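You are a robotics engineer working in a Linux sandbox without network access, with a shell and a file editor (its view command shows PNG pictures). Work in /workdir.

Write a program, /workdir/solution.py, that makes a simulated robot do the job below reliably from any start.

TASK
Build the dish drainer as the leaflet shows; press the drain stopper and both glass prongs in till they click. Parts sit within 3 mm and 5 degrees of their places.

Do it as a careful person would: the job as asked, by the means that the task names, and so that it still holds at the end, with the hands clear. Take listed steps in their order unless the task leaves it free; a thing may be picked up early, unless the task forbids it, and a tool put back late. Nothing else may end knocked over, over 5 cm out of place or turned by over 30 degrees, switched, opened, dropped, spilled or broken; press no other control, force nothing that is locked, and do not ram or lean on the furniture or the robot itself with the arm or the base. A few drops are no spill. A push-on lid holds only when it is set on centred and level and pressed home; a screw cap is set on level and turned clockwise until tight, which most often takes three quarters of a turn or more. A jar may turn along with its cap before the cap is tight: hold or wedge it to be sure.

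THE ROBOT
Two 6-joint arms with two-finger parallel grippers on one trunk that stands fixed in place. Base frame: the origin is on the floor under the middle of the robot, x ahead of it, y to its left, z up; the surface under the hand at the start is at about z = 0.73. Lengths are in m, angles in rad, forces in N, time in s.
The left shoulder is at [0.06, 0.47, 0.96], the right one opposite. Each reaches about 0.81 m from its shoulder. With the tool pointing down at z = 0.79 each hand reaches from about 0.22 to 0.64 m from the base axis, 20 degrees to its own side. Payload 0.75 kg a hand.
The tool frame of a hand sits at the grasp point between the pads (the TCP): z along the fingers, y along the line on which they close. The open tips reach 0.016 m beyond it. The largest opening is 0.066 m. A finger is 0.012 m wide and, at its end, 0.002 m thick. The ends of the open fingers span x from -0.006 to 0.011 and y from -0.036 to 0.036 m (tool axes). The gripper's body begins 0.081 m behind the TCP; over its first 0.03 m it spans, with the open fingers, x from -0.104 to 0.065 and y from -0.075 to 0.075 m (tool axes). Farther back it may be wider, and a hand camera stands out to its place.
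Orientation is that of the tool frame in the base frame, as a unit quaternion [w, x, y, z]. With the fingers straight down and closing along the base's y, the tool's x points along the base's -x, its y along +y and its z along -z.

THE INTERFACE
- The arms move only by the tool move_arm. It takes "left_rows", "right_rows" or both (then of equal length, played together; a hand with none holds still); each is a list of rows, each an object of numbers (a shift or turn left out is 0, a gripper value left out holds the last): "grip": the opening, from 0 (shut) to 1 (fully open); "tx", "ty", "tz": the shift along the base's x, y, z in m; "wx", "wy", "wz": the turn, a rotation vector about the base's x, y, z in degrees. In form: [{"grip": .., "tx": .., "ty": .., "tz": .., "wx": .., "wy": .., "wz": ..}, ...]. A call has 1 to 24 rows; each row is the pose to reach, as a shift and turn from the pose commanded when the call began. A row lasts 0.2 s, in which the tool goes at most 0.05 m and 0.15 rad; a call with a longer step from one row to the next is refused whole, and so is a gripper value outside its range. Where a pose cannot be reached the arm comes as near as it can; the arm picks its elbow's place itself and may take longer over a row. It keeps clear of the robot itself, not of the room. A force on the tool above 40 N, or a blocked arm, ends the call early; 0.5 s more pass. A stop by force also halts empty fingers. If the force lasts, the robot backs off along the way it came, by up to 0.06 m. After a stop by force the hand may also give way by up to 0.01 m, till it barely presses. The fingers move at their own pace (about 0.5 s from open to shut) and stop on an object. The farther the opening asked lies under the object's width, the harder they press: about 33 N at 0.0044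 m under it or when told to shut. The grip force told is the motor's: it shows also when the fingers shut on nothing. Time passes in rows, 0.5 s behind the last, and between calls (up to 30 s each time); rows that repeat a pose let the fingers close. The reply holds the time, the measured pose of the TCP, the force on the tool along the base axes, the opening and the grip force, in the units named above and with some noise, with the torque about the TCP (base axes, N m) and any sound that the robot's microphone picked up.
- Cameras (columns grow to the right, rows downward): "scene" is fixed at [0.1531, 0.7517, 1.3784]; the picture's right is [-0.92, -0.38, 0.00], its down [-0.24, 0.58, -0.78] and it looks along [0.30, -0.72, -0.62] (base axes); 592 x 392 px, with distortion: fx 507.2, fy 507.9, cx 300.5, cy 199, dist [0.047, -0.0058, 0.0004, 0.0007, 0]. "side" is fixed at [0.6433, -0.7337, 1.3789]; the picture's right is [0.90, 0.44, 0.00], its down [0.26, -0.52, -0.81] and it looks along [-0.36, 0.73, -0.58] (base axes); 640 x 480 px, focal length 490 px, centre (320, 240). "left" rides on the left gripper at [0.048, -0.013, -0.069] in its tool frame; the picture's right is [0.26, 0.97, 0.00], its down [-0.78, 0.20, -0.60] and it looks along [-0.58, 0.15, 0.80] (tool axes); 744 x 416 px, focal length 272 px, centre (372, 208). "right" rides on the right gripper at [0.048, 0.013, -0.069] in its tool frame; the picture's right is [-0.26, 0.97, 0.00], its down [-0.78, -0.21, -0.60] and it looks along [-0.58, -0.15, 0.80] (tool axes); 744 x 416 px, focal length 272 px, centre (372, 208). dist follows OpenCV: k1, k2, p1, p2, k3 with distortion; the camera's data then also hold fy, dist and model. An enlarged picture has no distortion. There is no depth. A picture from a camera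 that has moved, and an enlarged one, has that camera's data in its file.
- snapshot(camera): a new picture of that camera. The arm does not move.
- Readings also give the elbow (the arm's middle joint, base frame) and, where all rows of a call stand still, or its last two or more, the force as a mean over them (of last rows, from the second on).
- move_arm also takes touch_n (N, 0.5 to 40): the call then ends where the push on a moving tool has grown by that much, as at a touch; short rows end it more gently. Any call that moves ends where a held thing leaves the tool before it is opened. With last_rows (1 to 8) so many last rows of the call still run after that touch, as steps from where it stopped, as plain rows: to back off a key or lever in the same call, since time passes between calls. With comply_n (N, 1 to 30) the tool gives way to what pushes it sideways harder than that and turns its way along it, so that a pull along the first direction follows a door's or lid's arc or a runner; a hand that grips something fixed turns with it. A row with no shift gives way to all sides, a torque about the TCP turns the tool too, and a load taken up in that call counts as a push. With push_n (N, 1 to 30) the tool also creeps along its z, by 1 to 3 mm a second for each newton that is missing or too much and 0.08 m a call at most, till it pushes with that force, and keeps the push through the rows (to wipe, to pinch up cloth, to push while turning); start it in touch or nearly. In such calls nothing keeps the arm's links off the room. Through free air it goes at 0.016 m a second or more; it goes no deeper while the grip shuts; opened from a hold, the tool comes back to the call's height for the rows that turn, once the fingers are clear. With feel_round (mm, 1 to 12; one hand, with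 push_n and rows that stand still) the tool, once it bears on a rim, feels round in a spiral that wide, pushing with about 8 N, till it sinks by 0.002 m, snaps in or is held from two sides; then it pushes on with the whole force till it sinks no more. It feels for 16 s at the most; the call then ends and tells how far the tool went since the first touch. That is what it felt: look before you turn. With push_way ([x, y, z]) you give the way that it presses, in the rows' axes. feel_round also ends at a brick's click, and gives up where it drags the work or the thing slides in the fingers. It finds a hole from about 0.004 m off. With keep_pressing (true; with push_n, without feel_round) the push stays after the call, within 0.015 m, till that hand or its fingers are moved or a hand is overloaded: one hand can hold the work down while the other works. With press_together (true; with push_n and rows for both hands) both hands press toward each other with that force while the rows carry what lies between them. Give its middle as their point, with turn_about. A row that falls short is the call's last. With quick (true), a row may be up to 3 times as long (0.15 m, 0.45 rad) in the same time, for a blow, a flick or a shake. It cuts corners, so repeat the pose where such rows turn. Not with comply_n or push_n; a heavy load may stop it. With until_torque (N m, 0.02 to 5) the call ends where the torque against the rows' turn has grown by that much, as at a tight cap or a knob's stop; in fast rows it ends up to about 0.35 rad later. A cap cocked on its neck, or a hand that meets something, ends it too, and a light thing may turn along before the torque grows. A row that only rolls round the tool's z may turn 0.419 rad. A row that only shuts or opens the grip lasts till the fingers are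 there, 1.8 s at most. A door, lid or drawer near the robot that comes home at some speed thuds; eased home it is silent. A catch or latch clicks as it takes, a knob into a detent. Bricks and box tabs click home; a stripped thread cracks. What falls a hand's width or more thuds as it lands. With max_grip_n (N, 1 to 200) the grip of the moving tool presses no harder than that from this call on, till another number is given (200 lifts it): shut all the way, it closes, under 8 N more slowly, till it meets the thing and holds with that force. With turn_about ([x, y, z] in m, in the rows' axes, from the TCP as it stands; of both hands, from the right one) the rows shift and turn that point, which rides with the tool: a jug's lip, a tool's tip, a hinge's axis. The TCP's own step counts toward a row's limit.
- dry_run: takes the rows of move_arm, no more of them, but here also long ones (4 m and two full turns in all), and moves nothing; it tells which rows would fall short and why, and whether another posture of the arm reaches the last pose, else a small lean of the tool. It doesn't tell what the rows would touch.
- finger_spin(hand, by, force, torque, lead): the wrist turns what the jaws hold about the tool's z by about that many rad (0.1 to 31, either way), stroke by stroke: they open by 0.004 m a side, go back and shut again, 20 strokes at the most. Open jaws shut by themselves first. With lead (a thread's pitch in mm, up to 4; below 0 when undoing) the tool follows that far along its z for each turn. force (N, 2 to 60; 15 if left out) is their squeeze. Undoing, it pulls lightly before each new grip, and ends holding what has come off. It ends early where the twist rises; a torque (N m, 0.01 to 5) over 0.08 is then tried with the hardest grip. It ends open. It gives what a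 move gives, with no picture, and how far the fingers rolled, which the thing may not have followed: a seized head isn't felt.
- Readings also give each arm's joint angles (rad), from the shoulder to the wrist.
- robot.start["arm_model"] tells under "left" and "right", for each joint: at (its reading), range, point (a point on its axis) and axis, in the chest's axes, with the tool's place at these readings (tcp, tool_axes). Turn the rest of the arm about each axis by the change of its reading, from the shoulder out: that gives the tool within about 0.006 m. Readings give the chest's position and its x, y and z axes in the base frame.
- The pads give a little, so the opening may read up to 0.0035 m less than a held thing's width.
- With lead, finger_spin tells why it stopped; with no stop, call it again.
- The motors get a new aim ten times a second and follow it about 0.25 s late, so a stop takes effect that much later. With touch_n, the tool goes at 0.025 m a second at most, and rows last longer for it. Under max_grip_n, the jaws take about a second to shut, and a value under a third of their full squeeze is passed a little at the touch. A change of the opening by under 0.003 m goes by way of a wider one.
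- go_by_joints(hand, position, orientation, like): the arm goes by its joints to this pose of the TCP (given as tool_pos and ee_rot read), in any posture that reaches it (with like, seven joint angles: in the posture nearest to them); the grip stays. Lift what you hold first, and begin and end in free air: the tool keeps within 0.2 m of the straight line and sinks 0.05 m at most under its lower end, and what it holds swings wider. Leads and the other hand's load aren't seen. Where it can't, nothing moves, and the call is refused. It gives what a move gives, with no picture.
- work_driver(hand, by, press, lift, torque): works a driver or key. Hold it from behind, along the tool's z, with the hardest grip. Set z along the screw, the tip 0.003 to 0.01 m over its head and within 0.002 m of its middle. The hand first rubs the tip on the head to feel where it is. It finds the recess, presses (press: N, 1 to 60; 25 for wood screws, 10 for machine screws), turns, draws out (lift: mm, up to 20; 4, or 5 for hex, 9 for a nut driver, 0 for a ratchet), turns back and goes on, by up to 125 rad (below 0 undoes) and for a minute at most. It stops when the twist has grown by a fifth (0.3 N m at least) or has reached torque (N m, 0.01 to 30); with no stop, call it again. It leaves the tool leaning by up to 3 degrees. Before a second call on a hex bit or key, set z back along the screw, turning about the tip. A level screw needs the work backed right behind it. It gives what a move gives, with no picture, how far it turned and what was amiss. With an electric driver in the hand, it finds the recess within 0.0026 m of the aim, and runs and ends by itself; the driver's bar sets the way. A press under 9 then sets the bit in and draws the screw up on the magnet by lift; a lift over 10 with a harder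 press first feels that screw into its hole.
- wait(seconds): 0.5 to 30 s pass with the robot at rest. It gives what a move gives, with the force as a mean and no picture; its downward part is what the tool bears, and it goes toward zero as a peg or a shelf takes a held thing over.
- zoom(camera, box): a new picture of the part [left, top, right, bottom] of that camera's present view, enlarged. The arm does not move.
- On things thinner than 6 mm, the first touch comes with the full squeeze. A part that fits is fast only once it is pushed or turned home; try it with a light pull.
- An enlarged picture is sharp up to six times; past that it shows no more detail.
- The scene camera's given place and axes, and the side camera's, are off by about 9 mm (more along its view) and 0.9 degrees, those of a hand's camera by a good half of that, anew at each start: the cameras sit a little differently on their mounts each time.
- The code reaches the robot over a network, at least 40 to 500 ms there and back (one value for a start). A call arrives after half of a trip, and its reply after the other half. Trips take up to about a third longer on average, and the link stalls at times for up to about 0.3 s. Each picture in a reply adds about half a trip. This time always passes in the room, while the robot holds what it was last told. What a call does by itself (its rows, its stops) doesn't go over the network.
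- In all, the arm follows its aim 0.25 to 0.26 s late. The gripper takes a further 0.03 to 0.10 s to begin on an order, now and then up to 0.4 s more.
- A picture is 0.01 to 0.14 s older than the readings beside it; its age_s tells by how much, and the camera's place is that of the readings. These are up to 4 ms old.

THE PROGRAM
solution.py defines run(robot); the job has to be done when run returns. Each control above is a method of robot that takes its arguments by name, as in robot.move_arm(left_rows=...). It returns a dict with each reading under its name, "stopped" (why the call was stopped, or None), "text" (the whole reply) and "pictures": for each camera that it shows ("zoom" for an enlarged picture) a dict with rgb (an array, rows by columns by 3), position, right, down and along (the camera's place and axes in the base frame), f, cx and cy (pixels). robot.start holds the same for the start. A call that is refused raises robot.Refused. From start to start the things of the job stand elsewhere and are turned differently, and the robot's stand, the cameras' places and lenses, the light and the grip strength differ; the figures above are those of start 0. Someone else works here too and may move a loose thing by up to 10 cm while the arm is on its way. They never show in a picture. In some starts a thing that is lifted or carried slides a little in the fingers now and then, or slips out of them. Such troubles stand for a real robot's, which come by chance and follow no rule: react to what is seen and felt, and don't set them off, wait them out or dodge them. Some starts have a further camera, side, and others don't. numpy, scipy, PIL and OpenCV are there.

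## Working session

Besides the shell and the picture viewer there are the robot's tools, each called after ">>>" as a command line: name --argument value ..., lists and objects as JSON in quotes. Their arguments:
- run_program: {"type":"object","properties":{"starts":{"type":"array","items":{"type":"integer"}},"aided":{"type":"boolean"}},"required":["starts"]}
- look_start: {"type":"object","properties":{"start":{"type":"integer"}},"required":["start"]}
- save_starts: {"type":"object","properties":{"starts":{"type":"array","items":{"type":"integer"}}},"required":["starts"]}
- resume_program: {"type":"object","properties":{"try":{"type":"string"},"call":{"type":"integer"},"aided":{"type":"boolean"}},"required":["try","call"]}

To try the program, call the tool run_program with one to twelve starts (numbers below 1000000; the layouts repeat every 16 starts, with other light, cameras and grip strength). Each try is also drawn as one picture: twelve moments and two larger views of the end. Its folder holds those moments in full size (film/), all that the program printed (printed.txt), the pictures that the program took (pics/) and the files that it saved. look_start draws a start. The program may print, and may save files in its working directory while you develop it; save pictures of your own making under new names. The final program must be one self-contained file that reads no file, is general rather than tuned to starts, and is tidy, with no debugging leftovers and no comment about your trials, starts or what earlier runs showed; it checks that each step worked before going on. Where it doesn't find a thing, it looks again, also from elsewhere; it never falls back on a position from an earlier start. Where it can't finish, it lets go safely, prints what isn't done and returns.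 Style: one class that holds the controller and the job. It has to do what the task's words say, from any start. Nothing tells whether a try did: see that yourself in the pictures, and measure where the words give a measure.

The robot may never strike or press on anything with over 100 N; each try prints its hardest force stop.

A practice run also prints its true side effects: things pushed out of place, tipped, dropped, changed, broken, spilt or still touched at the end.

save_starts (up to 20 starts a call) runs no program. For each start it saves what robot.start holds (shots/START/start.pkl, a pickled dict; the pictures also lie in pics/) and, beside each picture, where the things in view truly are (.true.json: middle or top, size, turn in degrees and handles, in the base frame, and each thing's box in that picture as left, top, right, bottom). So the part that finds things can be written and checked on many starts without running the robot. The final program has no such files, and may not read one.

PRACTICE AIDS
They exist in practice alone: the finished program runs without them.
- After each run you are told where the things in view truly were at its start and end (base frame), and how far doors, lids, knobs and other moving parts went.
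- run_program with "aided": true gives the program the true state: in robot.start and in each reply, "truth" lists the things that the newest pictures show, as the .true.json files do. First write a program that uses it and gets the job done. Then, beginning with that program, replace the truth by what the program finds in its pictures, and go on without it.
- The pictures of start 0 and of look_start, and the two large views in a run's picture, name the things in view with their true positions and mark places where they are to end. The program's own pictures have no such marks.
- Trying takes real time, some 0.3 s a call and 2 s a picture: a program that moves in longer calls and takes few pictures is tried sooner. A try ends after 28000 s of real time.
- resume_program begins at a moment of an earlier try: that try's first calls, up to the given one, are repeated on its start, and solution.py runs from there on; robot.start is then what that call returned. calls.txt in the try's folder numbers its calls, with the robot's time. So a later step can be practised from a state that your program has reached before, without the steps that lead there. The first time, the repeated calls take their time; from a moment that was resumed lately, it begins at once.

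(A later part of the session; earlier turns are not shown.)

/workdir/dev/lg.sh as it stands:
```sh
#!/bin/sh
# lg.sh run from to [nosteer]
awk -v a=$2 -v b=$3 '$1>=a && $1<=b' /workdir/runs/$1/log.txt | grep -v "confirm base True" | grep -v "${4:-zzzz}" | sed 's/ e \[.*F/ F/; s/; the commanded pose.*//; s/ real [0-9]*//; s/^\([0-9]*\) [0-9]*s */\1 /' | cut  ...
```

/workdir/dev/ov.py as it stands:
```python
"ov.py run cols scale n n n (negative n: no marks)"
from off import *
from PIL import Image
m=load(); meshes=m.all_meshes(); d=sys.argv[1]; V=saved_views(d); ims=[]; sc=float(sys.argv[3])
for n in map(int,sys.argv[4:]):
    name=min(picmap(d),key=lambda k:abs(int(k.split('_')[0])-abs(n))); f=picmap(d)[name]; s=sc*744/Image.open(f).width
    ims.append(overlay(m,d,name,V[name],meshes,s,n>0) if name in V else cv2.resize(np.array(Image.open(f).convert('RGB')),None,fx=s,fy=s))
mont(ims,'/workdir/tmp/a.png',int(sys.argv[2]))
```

>>> run_program --starts '[0,2,3,5,8,12]' --aided true

```text
start 0: the program ran to its end; ended at 886 s after 555 calls; force stops 0; side effects: dd stopper on the floor; picture: runs/024_start0/film.png
truly, at the start (base frame, m): drainer base middle [0.494, -0.008, 0.742], turned -89.0 degrees; drainer rail middle [0.273, 0.077, 0.741], turned -92.0 degrees; drainer rail middle [0.328, -0.156, 0.741], turned -76.0 degrees; plate hoop middle [0.434, 0.403, 0.789], turned -82.0 degrees; plate hoop middle [0.439, 0.365, 0.789], turned -82.0 degrees; plate hoop middle [0.444, 0.327, 0.789], turned -82.0 degrees; plate hoop middle [0.449, 0.29, 0.789], turned -82.0 degrees; plate hoop middle [0.454, 0.252, 0.789], turned -82.0 degrees; cutlery cup middle [0.439, -0.251, 0.775], turned -87.0 degrees; cup divider middle [0.412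, -0.374, 0.792], turned -81.0 degrees; glass prong middle [0.618, -0.279, 0.793], turned 99.0 degrees; glass prong middle [0.626, -0.331, 0.793], turned 99.0 degrees; drain stopper middle [0.308, -0.292, 0.743], turned -37.0 degrees; hoop holder middle [0.444, 0.327, 0.752], turned -82.0 degrees; divider rack middle [0.412, -0.374, 0.75], turned -81.0 degrees; prong holder middle [0.622, -0.305, 0.74], turned -81.0 degrees
truly, at the end (base frame, m): drainer base middle [0.494, -0.008, 0.742], turned -89.0 degrees; drainer rail middle [0.273, 0.077, 0.741], turned -92.0 degrees; drainer rail middle [0.328, -0.156, 0.741], turned -76.0 degrees; plate hoop middle [0.434, 0.403, 0.789], turned -82.0 degrees; plate hoop middle [0.439, 0.365, 0.789], turned -82.0 degrees; plate hoop middle [0.444, 0.327, 0.789], turned -82.0 degrees; plate hoop middle [0.449, 0.29, 0.789], turned -82.0 degrees; plate hoop middle [0.454, 0.252, 0.789], turned -82.0 degrees; cutlery cup middle [0.439, -0.251, 0.775], turned -87.0 degrees; cup divider middle [0.412, -0.374, 0.792], turned -81.0 degrees; glass prong middle [0.618, -0.279, 0.793], turned 99.0 degrees; glass prong middle [0.626, -0.331, 0.793], turned 99.0 degrees; drain stopper middle [0.301, -0.433, 0.011], turned 20.0 degrees; divider rack middle [0.412, -0.374, 0.75], turned -81.0 degrees; hoop holder middle [0.444, 0.327, 0.752], turned -82.0 degrees; prong holder middle [0.622, -0.305, 0.74], turned -81.0 degrees
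Setback: test drop
Setback: the fingers missed the stopper
Setback: the stopper is not in sight
Setback: the stopper is not in sight
Setback: the stopper is not in sight
Setback: the stopper is not in sight
Setback: the stopper is not in sight
Setback: the stopper is not in sight
Setback: the stopper is not in sight
Setback: the stopper is not in sight
Setback: the stopper is not in sight
Setback: the stopper is not in sight
Setback: the stopper is not in sight
Setback: the stopper is not in sight
Setback: the stopper is not in sight
Setback: the stopper is not in sight
Setback: the stopper is not in sight
Setback: the stopper is not in sight
Setback: the stopper is not in sight
Setback: the stopper is not in sight
Setback: the stopper is not in sight
Setback: the stopper is not in sight
Not fitted: stopper, rail, rail, hoop, hoop, hoop, hoop, hoop, cup, divider, prong, prong

start 2: the program ran to its end; ended at 982 s after 643 calls; force stops 0; side effects: none; picture: runs/024_start2/film.png
truly, at the start (base frame, m): drainer base middle [0.539, -0.027, 0.742], turned -91.0 degrees; drainer rail middle [0.377, 0.106, 0.741], turned -102.0 degrees; drainer rail middle [0.399, -0.14, 0.741], turned -88.0 degrees; plate hoop middle [0.502, 0.349, 0.789], turned -63.0 degrees; plate hoop middle [0.519, 0.315, 0.789], turned -63.0 degrees; plate hoop middle [0.537, 0.281, 0.789], turned -63.0 degrees; plate hoop middle [0.554, 0.248, 0.789], turned -63.0 degrees; plate hoop middle [0.571, 0.214, 0.789], turned -63.0 degrees; cutlery cup middle [0.405, -0.325, 0.775], turned 10.0 degrees; cup divider middle [0.506, -0.375, 0.792], turned -97.0 degrees; glass prong middle [0.579, -0.29, 0.793], turned 112.0 degrees; glass prong middle [0.598, -0.339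, 0.793], turned 112.0 degrees; drain stopper middle [0.448, -0.231, 0.743], turned -65.0 degrees; hoop holder middle [0.537, 0.281, 0.752], turned -63.0 degrees; divider rack middle [0.506, -0.375, 0.75], turned -97.0 degrees; prong holder middle [0.588, -0.315, 0.74], turned -68.0 degrees
truly, at the end (base frame, m): drainer base middle [0.438, -0.034, 0.742], turned -88.0 degrees; drainer rail middle [0.382, 0.011, 0.749], turned -88.0 degrees; drainer rail middle [0.492, 0.015, 0.749], turned -88.0 degrees; plate hoop middle [0.437, -0.019, 0.789], turned -88.0 degrees; plate hoop middle [0.435, 0.077, 0.789], turned -88.0 degrees; plate hoop middle [0.438, -0.053, 0.789], turned -88.0 degrees; plate hoop middle [0.436, 0.045, 0.789], turned -88.0 degrees; plate hoop middle [0.437, 0.013, 0.789], turned -88.0 degrees; cutlery cup middle [0.485, -0.145, 0.783], turned -88.0 degrees; cup divider middle [0.485, -0.145, 0.794], turned -88.0 degrees; glass prong middle [0.407, -0.119, 0.797], turned 111.0 degrees; glass prong middle [0.408, -0.169, 0.797], turned 83.0 degrees; drain stopper middle [0.368, -0.145, 0.754], turned -72.0 degrees; divider rack middle [0.501, -0.375, 0.75], turned -97.0 degrees; hoop holder middle [0.538, 0.281, 0.752], turned -63.0 degrees; prong holder middle [0.585, -0.315, 0.74], turned -67.0 degrees
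Setback: test drop
Setback: test drop
Setback: test drop
Setback: test drop

start 3: the program ran to its end; ended at 1051 s after 706 calls; force stops 0; side effects: none; picture: runs/024_start3/film.png
truly, at the start (base frame, m): drainer base middle [0.546, 0.113, 0.742], turned -90.0 degrees; drainer rail middle [0.342, 0.202, 0.741], turned -79.0 degrees; drainer rail middle [0.384, -0.064, 0.741], turned -91.0 degrees; plate hoop middle [0.504, 0.502, 0.789], turned -80.0 degrees; plate hoop middle [0.511, 0.465, 0.789], turned -80.0 degrees; plate hoop middle [0.517, 0.427, 0.789], turned -80.0 degrees; plate hoop middle [0.524, 0.39, 0.789], turned -80.0 degrees; plate hoop middle [0.531, 0.352, 0.789], turned -80.0 degrees; cutlery cup middle [0.476, -0.144, 0.775], turned -93.0 degrees; cup divider middle [0.606, -0.297, 0.792], turned -65.0 degrees; glass prong middle [0.582, -0.097, 0.793], turned 86.0 degrees; glass prong middle [0.579, -0.149, 0.793], turned 86.0 degrees; drain stopper middle [0.356, 0.068, 0.743], turned -63.0 degrees; hoop holder middle [0.517, 0.427, 0.752], turned -80.0 degrees; prong holder middle [0.58, -0.123, 0.74], turned -94.0 degrees
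truly, at the end (base frame, m): drainer base middle [0.448, 0.088, 0.742], turned -89.0 degrees; drainer rail middle [0.392, 0.134, 0.749], turned -89.0 degrees; drainer rail middle [0.502, 0.136, 0.749], turned -89.0 degrees; plate hoop middle [0.447, 0.167, 0.789], turned -89.0 degrees; plate hoop middle [0.446, 0.199, 0.789], turned -89.0 degrees; plate hoop middle [0.448, 0.135, 0.789], turned -89.0 degrees; plate hoop middle [0.448, 0.103, 0.789], turned -89.0 degrees; plate hoop middle [0.447, 0.071, 0.789], turned -88.0 degrees; cutlery cup middle [0.492, -0.024, 0.783], turned -89.0 degrees; cup divider middle [0.493, -0.024, 0.794], turned -90.0 degrees; glass prong middle [0.415, -0.046, 0.797], turned 146.0 degrees; glass prong middle [0.415, 0.004, 0.797], turned 115.0 degrees; drain stopper middle [0.375, -0.022, 0.754], turned 31.0 degrees; hoop holder middle [0.513, 0.428, 0.752], turned -80.0 degrees; divider rack middle [0.604, -0.299, 0.75], turned -65.0 degrees
Setback: test drop
Setback: the fingers missed the stopper
Setback: test drop
Setback: test drop
Setback: test drop

start 5: the program ran to its end; ended at 1379 s after 982 calls; force stops 1, the hardest at 40 N; side effects: none; picture: runs/024_start5/film.png
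truly, at the start (base frame, m): drainer base middle [0.458, -0.071, 0.742], turned -88.0 degrees; drainer rail middle [0.271, 0.098, 0.741], turned 116.0 degrees; drainer rail middle [0.271, -0.167, 0.741], turned -109.0 degrees; plate hoop middle [0.495, 0.345, 0.789], turned -71.0 degrees; plate hoop middle [0.507, 0.309, 0.789], turned -71.0 degrees; plate hoop middle [0.52, 0.273, 0.789], turned -71.0 degrees; plate hoop middle [0.532, 0.237, 0.789], turned -71.0 degrees; plate hoop middle [0.545, 0.201, 0.789], turned -71.0 degrees; cutlery cup middle [0.294, -0.419, 0.775], turned -78.0 degrees; cup divider middle [0.285, -0.318, 0.792], turned -96.0 degrees; glass prong middle [0.549, -0.337, 0.793], turned 62.0 degrees; glass prong middle [0.524, -0.383, 0.793], turned 62.0 degrees; drain stopper middle [0.412, -0.439, 0.743], turned -85.0 degrees; divider rack middle [0.285, -0.318, 0.75], turned -96.0 degrees; hoop holder middle [0.52, 0.273, 0.752], turned -71.0 degrees; prong holder middle [0.537, -0.36, 0.74], turned -118.0 degrees
truly, at the end (base frame, m): drainer base middle [0.354, 0.027, 0.742], turned -90.0 degrees; drainer rail middle [0.408, 0.075, 0.749], turned 90.0 degrees; drainer rail middle [0.298, 0.073, 0.749], turned -90.0 degrees; plate hoop middle [0.353, 0.138, 0.789], turned -89.0 degrees; plate hoop middle [0.354, 0.106, 0.789], turned -89.0 degrees; plate hoop middle [0.353, 0.074, 0.789], turned -89.0 degrees; plate hoop middle [0.354, 0.042, 0.789], turned -89.0 degrees; plate hoop middle [0.354, 0.01, 0.789], turned -89.0 degrees; cutlery cup middle [0.399, -0.097, 0.773], turned -90.0 degrees; cup divider middle [0.283, -0.318, 0.792], turned 86.0 degrees; glass prong middle [0.549, -0.337, 0.793], turned 62.0 degrees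; glass prong middle [0.524, -0.383, 0.793], turned 62.0 degrees; drain stopper middle [0.281, -0.083, 0.754], turned -47.0 degrees; divider rack middle [0.283, -0.317, 0.75], turned -94.0 degrees; prong holder middle [0.537, -0.36, 0.74], turned -118.0 degrees; hoop holder middle [0.518, 0.275, 0.752], turned -71.0 degrees
Setback: test drop
Setback: the rail is not where it was
Setback: test drop
Setback: test drop
Setback: the fingers missed the divider
Setback: the fingers missed the divider
Setback: the fingers missed the divider
Setback: the fingers missed the divider
Setback: the fingers missed the divider
Setback: the fingers do not get to the divider
Setback: stopped in row 3 (right hand): the force on the tool passed its limit at 40 N (the readings are from after the stop); the commanded pose is now the measured one
Setback: the divider cannot be set down as it is held
Setback: the divider is not home
Setback: the divider cannot be set down as it is held
Not fitted: divider, prong, prong

start 8: the program ran to its end; ended at 1251 s after 801 calls; force stops 0; side effects: none; picture: runs/024_start8/film.png
truly, at the start (base frame, m): drainer base middle [0.468, -0.022, 0.742], turned -89.0 degrees; drainer rail middle [0.299, 0.111, 0.741], turned -80.0 degrees; drainer rail middle [0.328, -0.118, 0.741], turned -90.0 degrees; plate hoop middle [0.499, 0.406, 0.789], turned -96.0 degrees; plate hoop middle [0.495, 0.369, 0.789], turned -96.0 degrees; plate hoop middle [0.491, 0.331, 0.789], turned -96.0 degrees; plate hoop middle [0.487, 0.293, 0.789], turned -96.0 degrees; plate hoop middle [0.484, 0.255, 0.789], turned -96.0 degrees; cutlery cup middle [0.338, -0.343, 0.775], turned -115.0 degrees; cup divider middle [0.435, -0.386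, 0.792], turned -97.0 degrees; glass prong middle [0.568, -0.276, 0.793], turned 91.0 degrees; glass prong middle [0.568, -0.328, 0.793], turned 91.0 degrees; drain stopper middle [0.283, -0.251, 0.743], turned -162.0 degrees; hoop holder middle [0.491, 0.331, 0.752], turned -96.0 degrees; divider rack middle [0.435, -0.386, 0.75], turned -97.0 degrees; prong holder middle [0.568, -0.302, 0.74], turned -89.0 degrees
truly, at the end (base frame, m): drainer base middle [0.396, 0.037, 0.742], turned -88.0 degrees; drainer rail middle [0.339, 0.082, 0.749], turned -88.0 degrees; drainer rail middle [0.449, 0.086, 0.749], turned -88.0 degrees; plate hoop middle [0.393, 0.148, 0.789], turned -88.0 degrees; plate hoop middle [0.395, 0.052, 0.789], turned -88.0 degrees; plate hoop middle [0.394, 0.116, 0.789], turned -88.0 degrees; plate hoop middle [0.394, 0.084, 0.789], turned -88.0 degrees; plate hoop middle [0.396, 0.02, 0.789], turned -87.0 degrees; cutlery cup middle [0.443, -0.073, 0.783], turned -88.0 degrees; cup divider middle [0.443, -0.074, 0.794], turned -88.0 degrees; glass prong middle [0.367, -0.098, 0.797], turned 96.0 degrees; glass prong middle [0.365, -0.048, 0.797], turned 164.0 degrees; drain stopper middle [0.326, -0.074, 0.754], turned 179.0 degrees; divider rack middle [0.439, -0.385, 0.75], turned -98.0 degrees; hoop holder middle [0.49, 0.332, 0.752], turned -96.0 degrees; prong holder middle [0.566, -0.315, 0.74], turned -75.0 degrees
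Setback: test drop
Setback: test drop
Setback: test drop
Setback: test drop
Setback: the prong holder is not where it was
Setback: the prong holder is not where it was
Setback: the prong holder is not where it was
Setback: the prong holder is not where it was
Setback: the prong holder is not where it was
Setback: the prong holder is not where it was
Setback: the prong holder is not where it was
Setback: the prong holder is not where it was
Setback: the fingers missed the prong

start 12: the program ran to its end; ended at 1175 s after 729 calls; force stops 0; side effects: none; picture: runs/024_start12/film.png
truly, at the start (base frame, m): drainer base middle [0.474, -0.095, 0.742], turned -92.0 degrees; drainer rail middle [0.303, 0.167, 0.741], turned -103.0 degrees; drainer rail middle [0.325, -0.089, 0.741], turned -86.0 degrees; plate hoop middle [0.495, 0.3, 0.789], turned -112.0 degrees; plate hoop middle [0.481, 0.265, 0.789], turned -112.0 degrees; plate hoop middle [0.466, 0.23, 0.789], turned -112.0 degrees; plate hoop middle [0.452, 0.194, 0.789], turned -112.0 degrees; plate hoop middle [0.437, 0.159, 0.789], turned -112.0 degrees; cutlery cup middle [0.431, -0.313, 0.775], turned -94.0 degrees; cup divider middle [0.448, -0.404, 0.792], turned -55.0 degrees; glass prong middle [0.565, -0.309, 0.793], turned 90.0 degrees; glass prong middle [0.564, -0.361, 0.793], turned 90.0 degrees; drain stopper middle [0.371, -0.372, 0.743], turned 85.0 degrees; hoop holder middle [0.466, 0.23, 0.752], turned -112.0 degrees; divider rack middle [0.448, -0.404, 0.75], turned -55.0 degrees; prong holder middle [0.564, -0.335, 0.74], turned -90.0 degrees
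truly, at the end (base frame, m): drainer base middle [0.381, -0.07, 0.742], turned -92.0 degrees; drainer rail middle [0.328, -0.021, 0.749], turned 88.0 degrees; drainer rail middle [0.438, -0.025, 0.749], turned 88.0 degrees; plate hoop middle [0.381, -0.055, 0.789], turned 88.0 degrees; plate hoop middle [0.381, -0.087, 0.789], turned -91.0 degrees; plate hoop middle [0.383, -0.023, 0.789], turned -92.0 degrees; plate hoop middle [0.385, 0.041, 0.789], turned -92.0 degrees; plate hoop middle [0.383, 0.009, 0.789], turned -92.0 degrees; cutlery cup middle [0.42, -0.183, 0.783], turned -92.0 degrees; cup divider middle [0.421, -0.183, 0.794], turned 88.0 degrees; glass prong middle [0.344, -0.153, 0.797], turned 109.0 degrees; glass prong middle [0.342, -0.202, 0.797], turned 148.0 degrees; drain stopper middle [0.303, -0.176, 0.754], turned -136.0 degrees; divider rack middle [0.453, -0.399, 0.75], turned -59.0 degrees; hoop holder middle [0.462, 0.231, 0.752], turned -112.0 degrees; prong holder middle [0.566, -0.335, 0.74], turned -88.0 degrees
Setback: test drop
Setback: test drop
Setback: test drop
Setback: test drop
```

```bash
cd /workdir/dev; for s in 0 3; do W=150 ./lg.sh 024_start$s 20 75 "watch" | sed -n '/TESTDROP/,/PLACE/p' | head -24; done; for s in 2 5 8 12; do W=150 ./lg.sh 024_start$s 20 95 "watch\|steer\|confirm" | sed -n '/TESTDROP/,/PLACE/p' | grep -v "TESTDROP\|test drop" | head -12; done
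```

```text
23 TESTDROP stopper
25 FAILED test drop
31 find stopper True [0.318 -0.307 0.746] 32 table err [-0.4 -0.8 -0.4] tilt 114.2/111
37 find stopper True [0.317 -0.306 0.744] 14 table err [-1.4 -0.5 -0.3] tilt 110.4/111
37 PICK stopper R125/2
40 confirm stopper True [0.8 -0.4 0.3][-0.1 -0.2 0.2] sth:0.76/180
42 confirm stopper True [-0.1 -0.2 0.8][0.1 0.3 0.0] sth:0.73/196
43 steer [-0.6 -0.2 -0.9][0.1 -0.1 -0.2] push None F [1 3 7]
45 steer [-0.2 -0.8 -0.4][0.1 0.1 0.0] push None F [1 2 6]
47 grip 0.0000 0.0234
49 held  sth:0.71/156 inhand [-0.9 -0.1 -0.3][0.2 -1.7 -0.4] err [-1.0 0.4 -0.3] tilt 112.3/111
49 PASS stopper L35/0
54 held  sth:0.77/173 inhand [-0.3 0.0 0.5][0.0 1.6 -0.1] err [3.9 0.4 1.5] tilt 58.6/58
55 held  stf:0.71/140 inhand [-0.2 0.0 -0.4][0.0 -0.2 -0.1] err [2.4 1.3 1.1] tilt 58.8/58
55 confirm stopper True [-1.6 1.1 -0.7][-0.2 0.2 0.3]
57 held  stf:0.69/140 inhand [-0.5 -0.0 0.3][-0.0 -0.4 -0.0] err [2.4 1.5 0.6] tilt 59.1/58
57 confirm stopper True [0.1 0.1 -0.7][-0.2 0.4 0.1]
58 steer [-0.7 -0.2 -0.9][0.2 -0.1 -0.3] push None F [3 -1 6]
60 steer [-1.2 0.6 -0.2][0.1 0.1 -0.0] push None F [-2 4 3]
62 grip 0.0000 0.0233
64 grip 0.0360 0.0363
65 FAILED the fingers missed the stopper
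70 !! None thud, thud, thud []
72 find stopper False baf:0.78/180 baf:0.73/248 bah:0.75/257 hoh:0.69/162 hoh:0.75/137 hoh:0.70/122 hoh:0.72/104 hoh:0.73/100 hoh:0.63/84 prf:0.73/101
21 TESTDROP stopper
23 FAILED test drop
29 find stopper True [0.357 0.083 0.735] -6 table err [-0.8 -2.1 0.7] tilt 46.9/86
36 find stopper True [0.356 0.080 0.742] -166 table err [-0.3 -1.3 -0.5] tilt 86.9/86
36 PICK stopper L110/2
39 confirm stopper True [-0.6 0.3 -0.8][-0.1 0.5 -0.0] stf:0.74/171
41 confirm stopper True [0.0 0.2 -0.1][1.9 -0.1 0.2] stf:0.71/195
42 steer [-0.6 -0.2 1.4][-0.1 -0.3 -0.1] push None F [-13 22 3]
44 steer [-0.5 0.9 0.4][0.1 -0.0 0.1] push None F [4 -8 4]
46 grip 0.0000 0.0235
48 held  stf:0.56/219 inhand [0.1 0.2 -0.3][0.1 1.0 -0.1] err [0.4 -0.9 -0.8] tilt 83.8/86
48 PASS stopper R20/0
54 held  stf:0.80/193 inhand [0.2 -0.0 -0.4][0.0 -0.5 -0.1] err [-0.4 -0.1 0.8] tilt 52.4/54
55 held  sth:0.67/158 inhand [-0.2 0.0 0.3][-0.0 -2.2 -0.0] err [-0.3 -1.7 0.4] tilt 53.9/54
55 confirm stopper True [0.3 -1.0 -0.6][1.1 -1.4 1.5]
57 held  sth:0.67/158 inhand [-0.4 0.0 -0.9][0.1 -0.3 -0.1] err [0.8 -1.8 -0.2] tilt 53.9/54
57 confirm stopper True [1.0 0.7 -0.4][0.2 -0.1 0.3]
58 steer [0.1 -0.6 -1.2][0.1 0.1 -0.1] push None F [0 2 7]
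60 steer [-0.4 -0.7 -0.8][-0.3 -0.1 -0.1] push None F [-7 -14 -1]
62 grip 0.0000 0.019
64 grip 0.0360 0.0357
65 FAILED the fingers missed the stopper
70 !! None thud []
71 find stopper False hoh:0.58/69 hoh:0.90/13 prh:0.79/52 prh:0.83/50 prf:0.82/97 prh:0.70/82 prf:0.75/87 prh:0.66/77 prh:0.79/109 prf:0.75/89 dih:0.6
30 find stopper True [0.443 -0.232 0.730] 25 table err [-2.9 2.2 0.5] tilt 0.0/0
36 find stopper True [0.445 -0.233 0.730] 38 table err [-1.0 1.3 0.5] tilt 0.0/0
36 PICK stopper R0/0
45 grip 0.0000 0.0126
47 held  sth:0.52/176 inhand [-0.6 0.1 -0.3][-0.1 -0.6 0.0] err [-0.4 1.3 -0.1] tilt 0.4/0
47 PLACE stopper right [110 -74 10]
29 find stopper True [0.413 -0.437 0.731] 36 table err [1.4 0.6 0.5] tilt 0.0/0
35 find stopper True [0.413 -0.437 0.731] 23 table err [2.1 0.4 0.5] tilt 0.0/0
35 PICK stopper R5/0
44 grip 0.0000 0.0126
46 held  sth:0.51/171 inhand [-0.6 0.0 0.0][-0.0 -0.2 -0.0] err [2.3 -0.7 -0.7] tilt 0.3/0
46 PLACE stopper right [110 -74 10]
30 find stopper True [0.282 -0.253 0.730] 24 table err [-1.6 0.5 0.5] tilt 0.0/0
36 find stopper True [0.282 -0.253 0.729] 22 table err [-1.1 0.6 0.5] tilt 0.0/0
36 PICK stopper R5/0
47 grip 0.0000 0.0127
49 held  sth:0.60/185 inhand [0.1 0.0 -0.7][0.2 -0.5 0.2] err [-0.2 0.6 -0.2] tilt 0.7/0
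49 PLACE stopper right [110 -74 10]
29 find stopper True [0.366 -0.372 0.730] 35 table err [1.2 1.6 0.5] tilt 0.0/0
36 find stopper True [0.365 -0.372 0.730] 36 table err [0.1 1.7 0.5] tilt 0.0/0
36 PICK stopper R35/0
45 grip 0.0000 0.0124
47 held  sth:0.60/150 inhand [-0.3 0.1 -0.0][-0.5 0.4 -0.4] err [-0.5 2.3 -0.7] tilt 1.2/2
47 PLACE stopper right [110 -74 10]
```

```bash
cd /workdir/dev; W=170 ./lg.sh 024_start5 400 1000 "watch\|steer" | sed -n '/TESTDROP divider/,$p' | grep -v "confirm divider True\|grip 0.0[1-9]" | head -64
```

```text
472 TESTDROP divider
475 FAILED test drop
481 find divider True [0.288 -0.299 0.770] -97 table err [0.9 -1.1 1.9] tilt 98.1/97
487 find divider True [0.299 -0.196 0.754] -96 table err [1.0 -1.5 1.3] tilt 82.2/97
487 PICK divider R30/12
498 grip 0.0000 0.0155
501 FAILED the fingers missed the divider
508 find divider True [0.299 -0.195 0.753] -97 table err [1.1 -0.7 1.0] tilt 81.7/97
514 find divider True [0.298 -0.195 0.754] -95 table err [1.1 -0.5 1.2] tilt 82.1/97
514 PICK divider R50/12
523 grip 0.0000 0.0155
526 FAILED the fingers missed the divider
532 find divider True [0.294 -0.194 0.752] 84 table err [2.1 -1.2 0.3] tilt 81.8/97
538 find divider True [0.294 -0.194 0.753] -97 table err [2.1 -0.8 0.6] tilt 82.6/97
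538 PICK divider R25/12
547 grip 0.0000 0.0155
550 FAILED the fingers missed the divider
557 find divider True [0.294 -0.194 0.753] -96 table err [1.0 -1.5 0.5] tilt 82.2/97
563 find divider True [0.294 -0.194 0.753] -95 table err [1.0 -1.4 0.8] tilt 82.4/97
563 PICK divider R50/12
573 grip 0.0000 0.0155
576 FAILED the fingers missed the divider
582 find divider True [0.294 -0.193 0.753] -97 table err [1.6 -1.5 0.9] tilt 82.4/97
589 find divider True [0.294 -0.193 0.753] 85 table err [1.7 -1.2 0.8] tilt 82.0/97
589 PICK divider R45/12
598 grip 0.0000 0.0155
601 FAILED the fingers missed the divider
608 find divider True [0.294 -0.192 0.753] 83 table err [0.6 -1.0 0.7] tilt 81.9/97
615 find divider True [0.288 -0.296 0.767] 87 table err [0.8 -0.7 0.9] tilt 97.8/97
615 PICK divider L50/12
627 FAILED the fingers do not get to the divider
627 PICK divider R50/12
638 grip 0.0000 0.0029
640 held  dih:0.75/138 inhand [-0.8 -0.3 0.9][0.7 0.4 -0.3] err [1.1 -1.8 1.2] tilt 97.3/97
640 PLACE divider right [113 44 11]
645 held [-0.1 1.7 189.5][-0.2 1.4 -0.9] dih:0.81/121 dif:0.88/114 inhand [-0.3 -0.5 0.2][-0.1 -0.3 0.3] err [1.1 -0.1 0.5] tilt 2.0/2
652 held [-1.5 2.0 96.8][0.1 0.2 0.2] dih:0.80/133 dio:0.80/283 inhand [0.5 -0.3 0.4][-0.0 0.2 0.2] err [0.6 0.8 -0.2] tilt 0.8/0
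657 held [0.5 -0.8 88.4][-0.0 -0.1 -0.3] dih:0.80/131 dio:0.77/283 inhand [0.2 0.2 0.1][-0.1 0.3 -0.0] err [1.3 1.2 0.5] tilt 0.6/1
674 STUCK [2.6 1.1 65.7][1.0 -0.7 -0.8]
677 held [2.1 -39.5 71.9][-22.1 -0.7 -0.6] dih:0.60/135 dio:0.12/209 dih:0.74/124 dio:0.69/240 inhand [-21.2 -0.1 -36.0][0.3 -23.2 -0.0] err [0.4 -0.8 -0.0] tilt 22.5/23
685 held [0.6 2.9 99.5][1.8 -0.6 -0.2] dih:0.78/145 dio:0.72/279 inhand [2.2 0.8 2.3][-0.2 0.9 -0.5] err [1.1 -0.7 0.6] tilt 1.5/0
690 held [-0.3 -2.8 85.1][-1.4 0.1 0.7] dih:0.82/136 dio:0.65/279 inhand [-0.7 0.3 -1.6][0.1 -0.6 -0.1] err [0.6 -0.6 0.2] tilt 1.9/2
695 !! stopped in row 3 (right hand): the force on the tool passed its limit at 40 N (the readings are from after the stop)
695 FAILED stopped in row 3 (right hand): the force on the tool passed its limit at 40 N (the readings are from after the stop)
696 held  dih:0.78/143 inhand [0.1 -0.4 -2.1][0.2 -1.3 0.1] err [0.9 -1.1 -0.6] tilt 1.6/2
696 PLACE divider right [113 44 11]
699 held [0.7 -1.8 81.1][-1.1 0.7 -0.8] dih:0.80/149 dif:0.78/191 inhand [0.9 -0.3 0.6][0.0 -0.1 0.2] err [-0.0 0.1 0.2] tilt 1.9/2
704 held [0.9 0.8 98.7][0.1 -0.2 -0.1] dih:0.81/149 dio:0.86/272 inhand [-0.1 0.8 -0.0][-0.4 0.1 -0.3] err [0.2 0.6 -0.2] tilt 0.4/0
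709 held [-1.0 -1.4 86.5][-0.5 0.4 -0.0] dih:0.83/141 dio:0.81/278 inhand [-0.3 0.1 -0.1][-0.1 -0.2 -0.1] err [1.1 0.0 -0.3] tilt 1.3/1
716 STUCK [4.3 1.9 79.3][0.8 0.6 -1.3]
719 held [3.1 -2.4 78.1][-1.9 1.0 -1.2] dih:0.72/151 dio:0.63/275 inhand [-3.1 -0.8 -4.5][0.2 -2.9 0.4] err [0.9 -0.7 -2.8] tilt 2.7/3
721 held [2.0 -1.0 80.5][-1.1 1.6 -1.2] dih:0.77/153 dio:0.77/278 inhand [2.6 -1.1 0.8][0.2 0.8 0.5] err [0.4 0.0 -0.4] tilt 2.5/3
721 FAILED the divider cannot be set down as it is held
722 held  dih:0.72/173 inhand [-1.4 0.2 -0.6][-0.1 -1.2 -0.1] err [0.5 0.2 -1.6] tilt 3.3/3
723 PASS divider L35/12
728 held  dih:0.74/169 inhand [0.8 0.9 -0.4][-0.4 0.3 -0.4] err [0.1 -0.7 0.4] tilt 0.7/1
729 held  dif:0.84/155 inhand [-0.1 0.1 0.5][-0.0 0.0 -0.0] err [0.7 0.2 -0.0] tilt 0.8/1
731 held  dif:0.85/190 inhand [0.7 -0.1 0.4][-0.0 0.6 0.1] err [0.8 0.8 0.4] tilt 1.2/1
736 grip 0.0000 0.0029
742 held  dif:0.86/208 inhand [0.9 -0.8 0.0][0.3 0.5 -0.2] err [-0.4 0.6 0.2] tilt 1.4/1
742 PLACE divider left [113 44 11]
746 held [-6.8 6.9 133.7][0.1 0.8 -0.1] dif:0.88/208 dih:0.88/172 inhand [1.0 -0.1 -1.1][-0.1 0.4 -0.1] err [0.2 -1.1 0.9] tilt 1.3/1
754 held [-0.4 0.1 95.6][0.0 0.3 -0.2] dif:0.87/205 dio:0.84/279 inhand [-0.0 -0.1 0.0][0.0 0.0 -0.1] err [1.2 0.3 0.7] tilt 0.9/1
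760 held [-0.8 2.5 88.3][0.6 0.0 -0.5] dif:0.87/204 dio:0.84/278 inhand [0.4 -0.2 -0.4][0.1 0.1 -0.1] err [1.6 0.2 0.5] tilt 0.5/0
```

View /workdir/runs/024_start5/film.png

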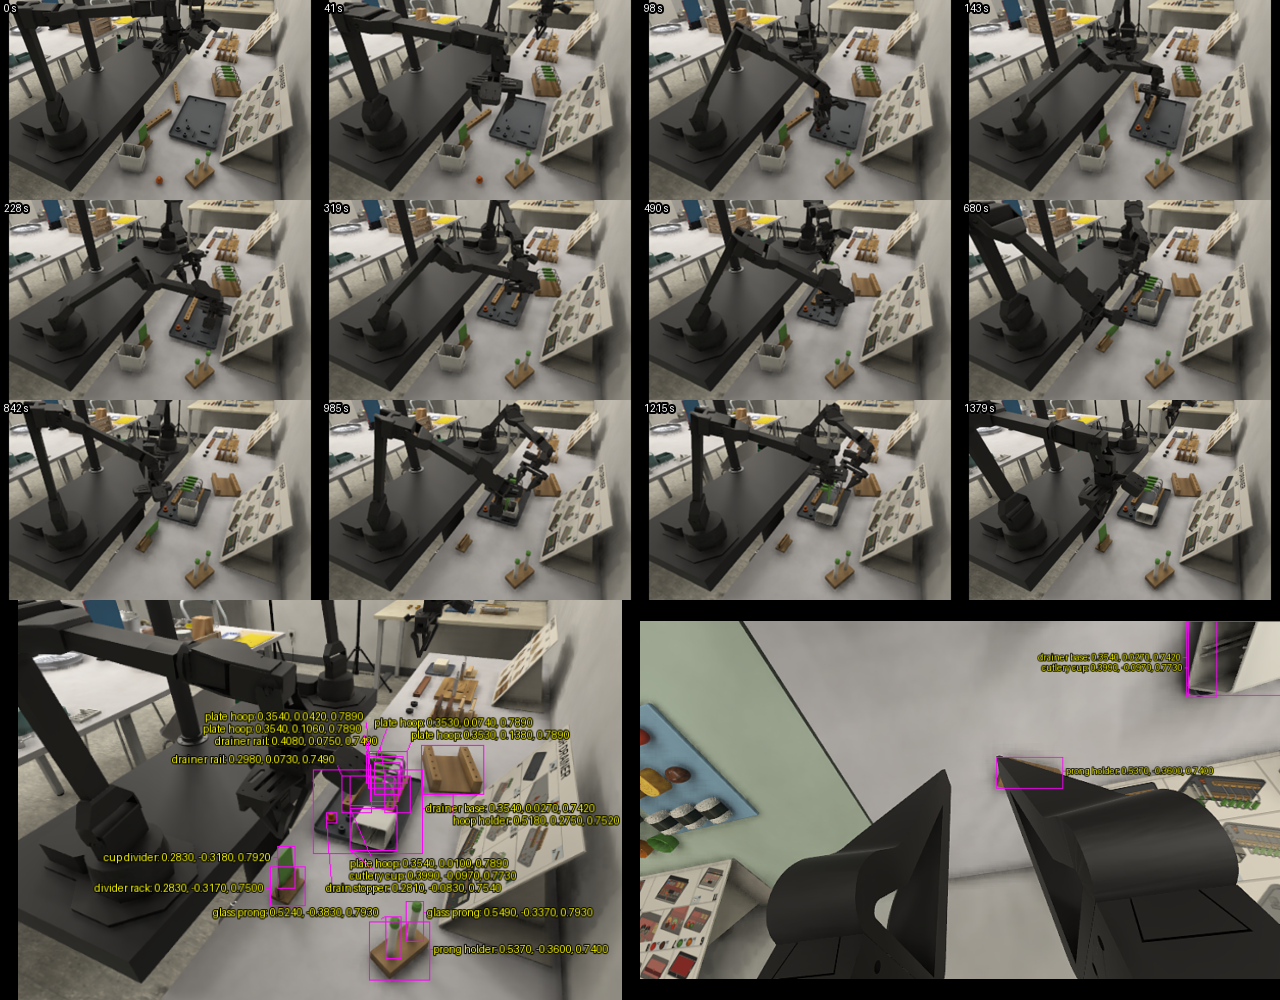

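```bash
cd /workdir/dev; W=100 ./lg.sh 024_start5 657 716 "watch\|held\|FAILED\|!!" | sed 's/steer //; s/push //' | paste - - | column -t -s$'\t'; W=150 ./lg.sh 024_start5 760 930 "watch\|steer\|grip" | sed 's/inhand.*err/err/' | head -40
```

```text
760 held [-0.8 2.5 88.3][0.6 0.0 -0.5] dif:0.87/204 dio:0.84/278 err [1.6 0.2 0.5] tilt 0.5/0
794 UNSEEN divider dio:0.06/79 dif:0.40/133
794 FAILED the divider is not home
800 find divider True [0.399 -0.150 0.837] -89 table err [0.8 -0.3 0.7] tilt 100.6/100
807 find divider True [0.400 -0.150 0.837] 90 table err [0.7 -0.2 0.8] tilt 100.4/100
807 PICK divider L50/12
809 confirm divider True [-0.6 -0.4 0.1][0.0 0.1 0.0] dif:0.87/109
811 confirm divider True [-0.2 -0.1 0.1][-0.0 -0.1 -0.0] dif:0.83/126
818 held  dif:0.83/154 err [-0.5 0.2 1.6] tilt 101.7/101
818 PASS divider R35/12
825 held  dif:0.81/151 err [1.1 1.6 1.1] tilt 1.2/3
826 held  dih:0.77/158 err [0.4 0.0 0.6] tilt 2.1/3
826 confirm divider True [-1.3 -2.2 -0.5][-0.8 0.6 0.3]
828 held  dih:0.80/206 err [0.3 0.3 1.0] tilt 2.8/3
828 confirm divider True [-0.5 -1.0 0.5][-0.6 0.3 -0.0]
839 held  dih:0.85/218 err [0.4 0.4 1.6] tilt 2.1/3
839 PLACE divider right [113 44 11]
844 held [-3.1 -3.5 135.9][-1.4 1.2 -0.1] dih:0.79/219 dif:0.83/226 err [-0.1 0.9 1.2] tilt 2.4/2
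851 held [0.3 1.4 95.2][0.7 -0.0 -0.3] dih:0.81/219 dio:0.80/284 err [0.2 0.9 0.5] tilt 0.4/0
855 held [-0.7 -0.7 88.1][-0.2 -0.1 0.3] dih:0.82/218 dio:0.82/283 err [0.1 1.5 0.5] tilt 0.7/1
869 STUCK [-1.2 4.3 57.9][1.4 -0.7 0.1]
872 held [-0.3 4.0 60.9][0.9 -1.1 0.0] dih:0.80/181 dio:0.83/247 err [0.6 0.3 0.3] tilt 0.9/1
874 held [-0.3 4.1 61.1][0.8 -1.1 0.0] dih:0.82/189 dio:0.83/246 err [0.6 0.5 0.5] tilt 0.8/1
876 held [-0.3 4.0 61.1][0.8 -1.0 0.0] dih:0.82/189 dio:0.83/246 err [0.6 0.5 0.5] tilt 0.7/1
882 STUCK [-0.4 5.4 59.0][1.7 -0.5 -0.3]
885 held [-0.3 7.3 61.3][2.5 -0.3 -0.2] dih:0.82/190 dio:0.81/249 err [0.3 1.2 0.6] tilt 2.0/2
890 held [0.3 0.3 98.4][0.2 0.3 0.2] dih:0.82/228 dio:0.79/280 err [0.5 0.3 -0.2] tilt 0.7/1
896 held [-0.1 -0.5 88.7][0.0 -0.1 -0.4] dih:0.80/229 dio:0.79/279 err [0.7 0.6 0.2] tilt 0.5/1
908 STUCK [-1.2 7.3 58.0][2.0 -0.6 -0.2]
911 held [-0.3 2.4 60.4][-1.7 -1.2 -0.3] dih:0.80/183 dio:0.82/212 err [0.5 1.2 -0.2] tilt 2.3/2
911 FAILED the divider cannot be set down as it is held
912 held  dih:0.81/197 err [0.4 1.7 0.3] tilt 1.8/2
913 PASS divider L50/12
919 held  dih:0.82/231 err [0.4 0.2 0.3] tilt 1.0/1
920 held  dif:0.72/143 err [0.3 0.5 -0.1] tilt 1.3/1
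920 confirm divider True [-0.3 0.2 -0.4][-0.2 0.2 0.0]
922 held  dif:0.73/180 err [0.2 0.3 -0.3] tilt 1.0/1
922 confirm divider True [-0.2 -0.5 -0.7][0.1 -0.1 0.2]bash: column: command not found
```

```bash
cd /workdir/dev; for r in "657 696" "760 794"; do W=100 ./lg.sh 024_start5 $r "watch\|held\|FAILED\|!!" | sed 's/steer //; s/push //' | paste - - ; done; python3 ov.py 024_start5 3 0.66 656 657 676 677 793 794
```

```text
658 [-1.1 -0.4 87.2][0.1 0.1 -0.0] None F [-2 -0 7]	659 [-0.3 -0.1 87.1][0.2 -0.1 -0.0] None F [1 -2 8]
660 [-0.3 -0.1 86.9][0.2 -0.1 -0.0] None F [1 -2 8]	661 [0.4 0.1 86.3][0.2 -0.1 -0.2] None F [-1 -4 8]
662 [0.5 0.7 84.6][0.3 -0.1 -0.3] 0.0 F [-1 -4 9]	663 [0.3 0.7 83.9][0.2 -0.2 -0.2] 0.0 F [-4 -4 8]
664 [-0.4 1.2 82.1][0.5 0.1 -0.4] 2.0 F [-2 -2 12]	665 [-0.2 1.7 81.6][0.6 -0.0 -0.2] 1.0 F [-5 -4 12]
666 [-0.1 1.0 80.0][0.5 -0.1 -0.3] 5.0 F [-0 -1 18]	667 [2.0 3.5 74.3][0.9 -0.4 -0.5] 2.5 F [3 1 16]
668 [3.0 4.8 73.9][1.3 -0.6 -0.6] 1.25 F [-3 -2 18]	669 [3.0 4.1 73.1][1.4 -0.7 -0.7] 5.25 F [0 -0 22]
670 [1.9 1.7 69.5][1.1 -0.9 -0.4] 9.25 F [4 0 30]	671 [3.1 3.3 68.7][1.5 -1.4 -0.6] 4.625 F [2 -2 23]
672 [3.6 1.8 67.0][1.6 -1.5 -0.8] 8.625 F [7 1 30]	673 [3.4 1.4 66.5][1.2 -0.9 -0.9] 4.3125 F [-13 -9 20]
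674 [2.6 1.1 65.7][1.0 -0.7 -0.8] 8.3125 F [-12 -9 26]	674 STUCK [2.6 1.1 65.7][1.0 -0.7 -0.8]
679 [0.7 0.4 100.9][-0.2 0.1 -0.5] None F [-0 2 6]	680 [0.9 0.6 100.3][0.4 -0.2 -0.2] None F [1 1 6]
681 [0.9 1.1 99.9][0.6 0.0 -0.3] None F [-1 0 8]	682 [0.6 1.1 99.8][0.6 0.1 -0.4] None F [1 -0 7]
683 [0.9 1.3 99.5][0.5 -0.3 -0.2] None F [2 -0 7]	686 [0.9 2.6 99.4][0.9 -0.3 0.1] None F [-8 -7 7]
687 [-0.1 -2.5 89.7][-1.1 -0.1 0.3] None F [-3 -2 4]	688 [-0.6 -1.9 85.0][-0.8 0.2 0.5] None F [-5 -1 5]
691 [0.0 -1.1 81.7][-0.1 -0.1 0.1] 0.0 F [3 1 7]	692 [0.6 -0.3 81.8][0.3 -0.1 -0.2] 0.0 F [3 -0 10]
693 [1.2 -1.2 80.8][0.2 -0.0 -0.8] 4.0 F [5 -2 17]	694 [2.1 -0.4 80.2][0.8 -0.6 -1.3] 8.0 F [-4 -6 33]
696 PLACE divider right [113 44 11]	
761 [-0.8 -0.1 86.1][0.1 -0.0 -0.1] None F [4 -6 8]	762 [-0.8 -0.1 85.9][0.1 -0.0 -0.1] None F [1 -3 7]
763 [-0.7 -0.1 85.8][-0.0 0.1 -0.0] None F [1 -4 7]	764 [-0.8 0.3 85.6][0.1 0.1 -0.1] None F [-0 -4 8]
765 [0.4 0.8 81.9][0.3 -0.3 0.3] None F [3 -5 7]	766 [-0.4 0.3 80.9][0.1 -0.1 0.1] 0.0 F [-7 6 5]
767 [0.2 -1.9 77.9][-0.5 -0.2 0.2] 0.0 F [1 -4 10]	768 [1.3 -2.0 73.9][-0.8 -0.4 0.0] 0.0 F [-3 1 9]
769 [1.9 -2.3 70.3][-1.0 -0.5 0.1] 0.0 F [1 -2 10]	770 [1.9 -2.8 69.0][-1.1 -0.6 0.2] 0.0 F [-1 1 12]
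771 [1.5 -2.2 68.0][-1.0 -0.5 0.0] 0.0 F [5 -7 12]	772 [2.2 -2.5 66.7][-1.0 -0.6 0.2] 0.0 F [-3 5 10]
773 [1.7 -2.2 66.6][-0.9 -0.8 -0.1] 0.0 F [-4 3 9]	774 [-0.5 3.3 55.4][0.2 -0.2 0.1] 4.0 F [4 -4 16]
775 [-0.1 0.6 51.6][-0.5 -0.2 0.1] 2.0 F [2 -3 14]	776 [0.7 -1.6 50.9][-0.9 -0.6 0.0] 1.0 F [1 -2 14]
777 [-0.5 3.2 43.1][-0.4 -0.4 -0.2] 5.0 F [6 -6 17]	778 [-0.1 0.7 39.6][-0.8 -0.4 0.1] 2.5 F [3 -4 12]
779 [-2.1 3.4 26.6][-0.2 0.1 0.1] 1.25 F [3 -4 9]	780 [-0.2 -0.1 24.6][-1.0 -0.6 0.3] 0.625 F [2 -2 11]
781 [0.1 -1.1 23.1][-0.6 -0.2 0.0] 0.3125 F [-13 13 5]	782 [0.3 -1.2 22.8][-0.5 -0.3 0.1] 0.15625 F [-9 10 6]
783 [-0.2 -0.7 22.3][-0.5 -0.2 -0.2] 4.15625 F [-6 3 14]	784 [-1.6 5.3 13.7][0.5 0.2 -0.1] 8.15625 F [-5 6 17]
785 [-2.6 6.4 4.6][0.8 0.7 0.1] 4.078125 F [-0 1 10]	786 [-1.5 1.3 3.1][-0.0 0.1 -0.2] 2.0390625 F [-6 6 8]
787 [-1.0 6.9 -9.0][1.2 0.2 -0.1] 1.01953125 F [3 -4 4]	788 [-2.6 8.4 -10.3][1.4 0.3 -0.4] 0.509765625 F [-12 15 2]
789 [-1.8 8.8 -11.2][1.4 0.3 -0.4] 0.2548828125 F [-11 14 2]	791 grip 0.0240 0.024
794 UNSEEN divider dio:0.06/79 dif:0.40/133	
```

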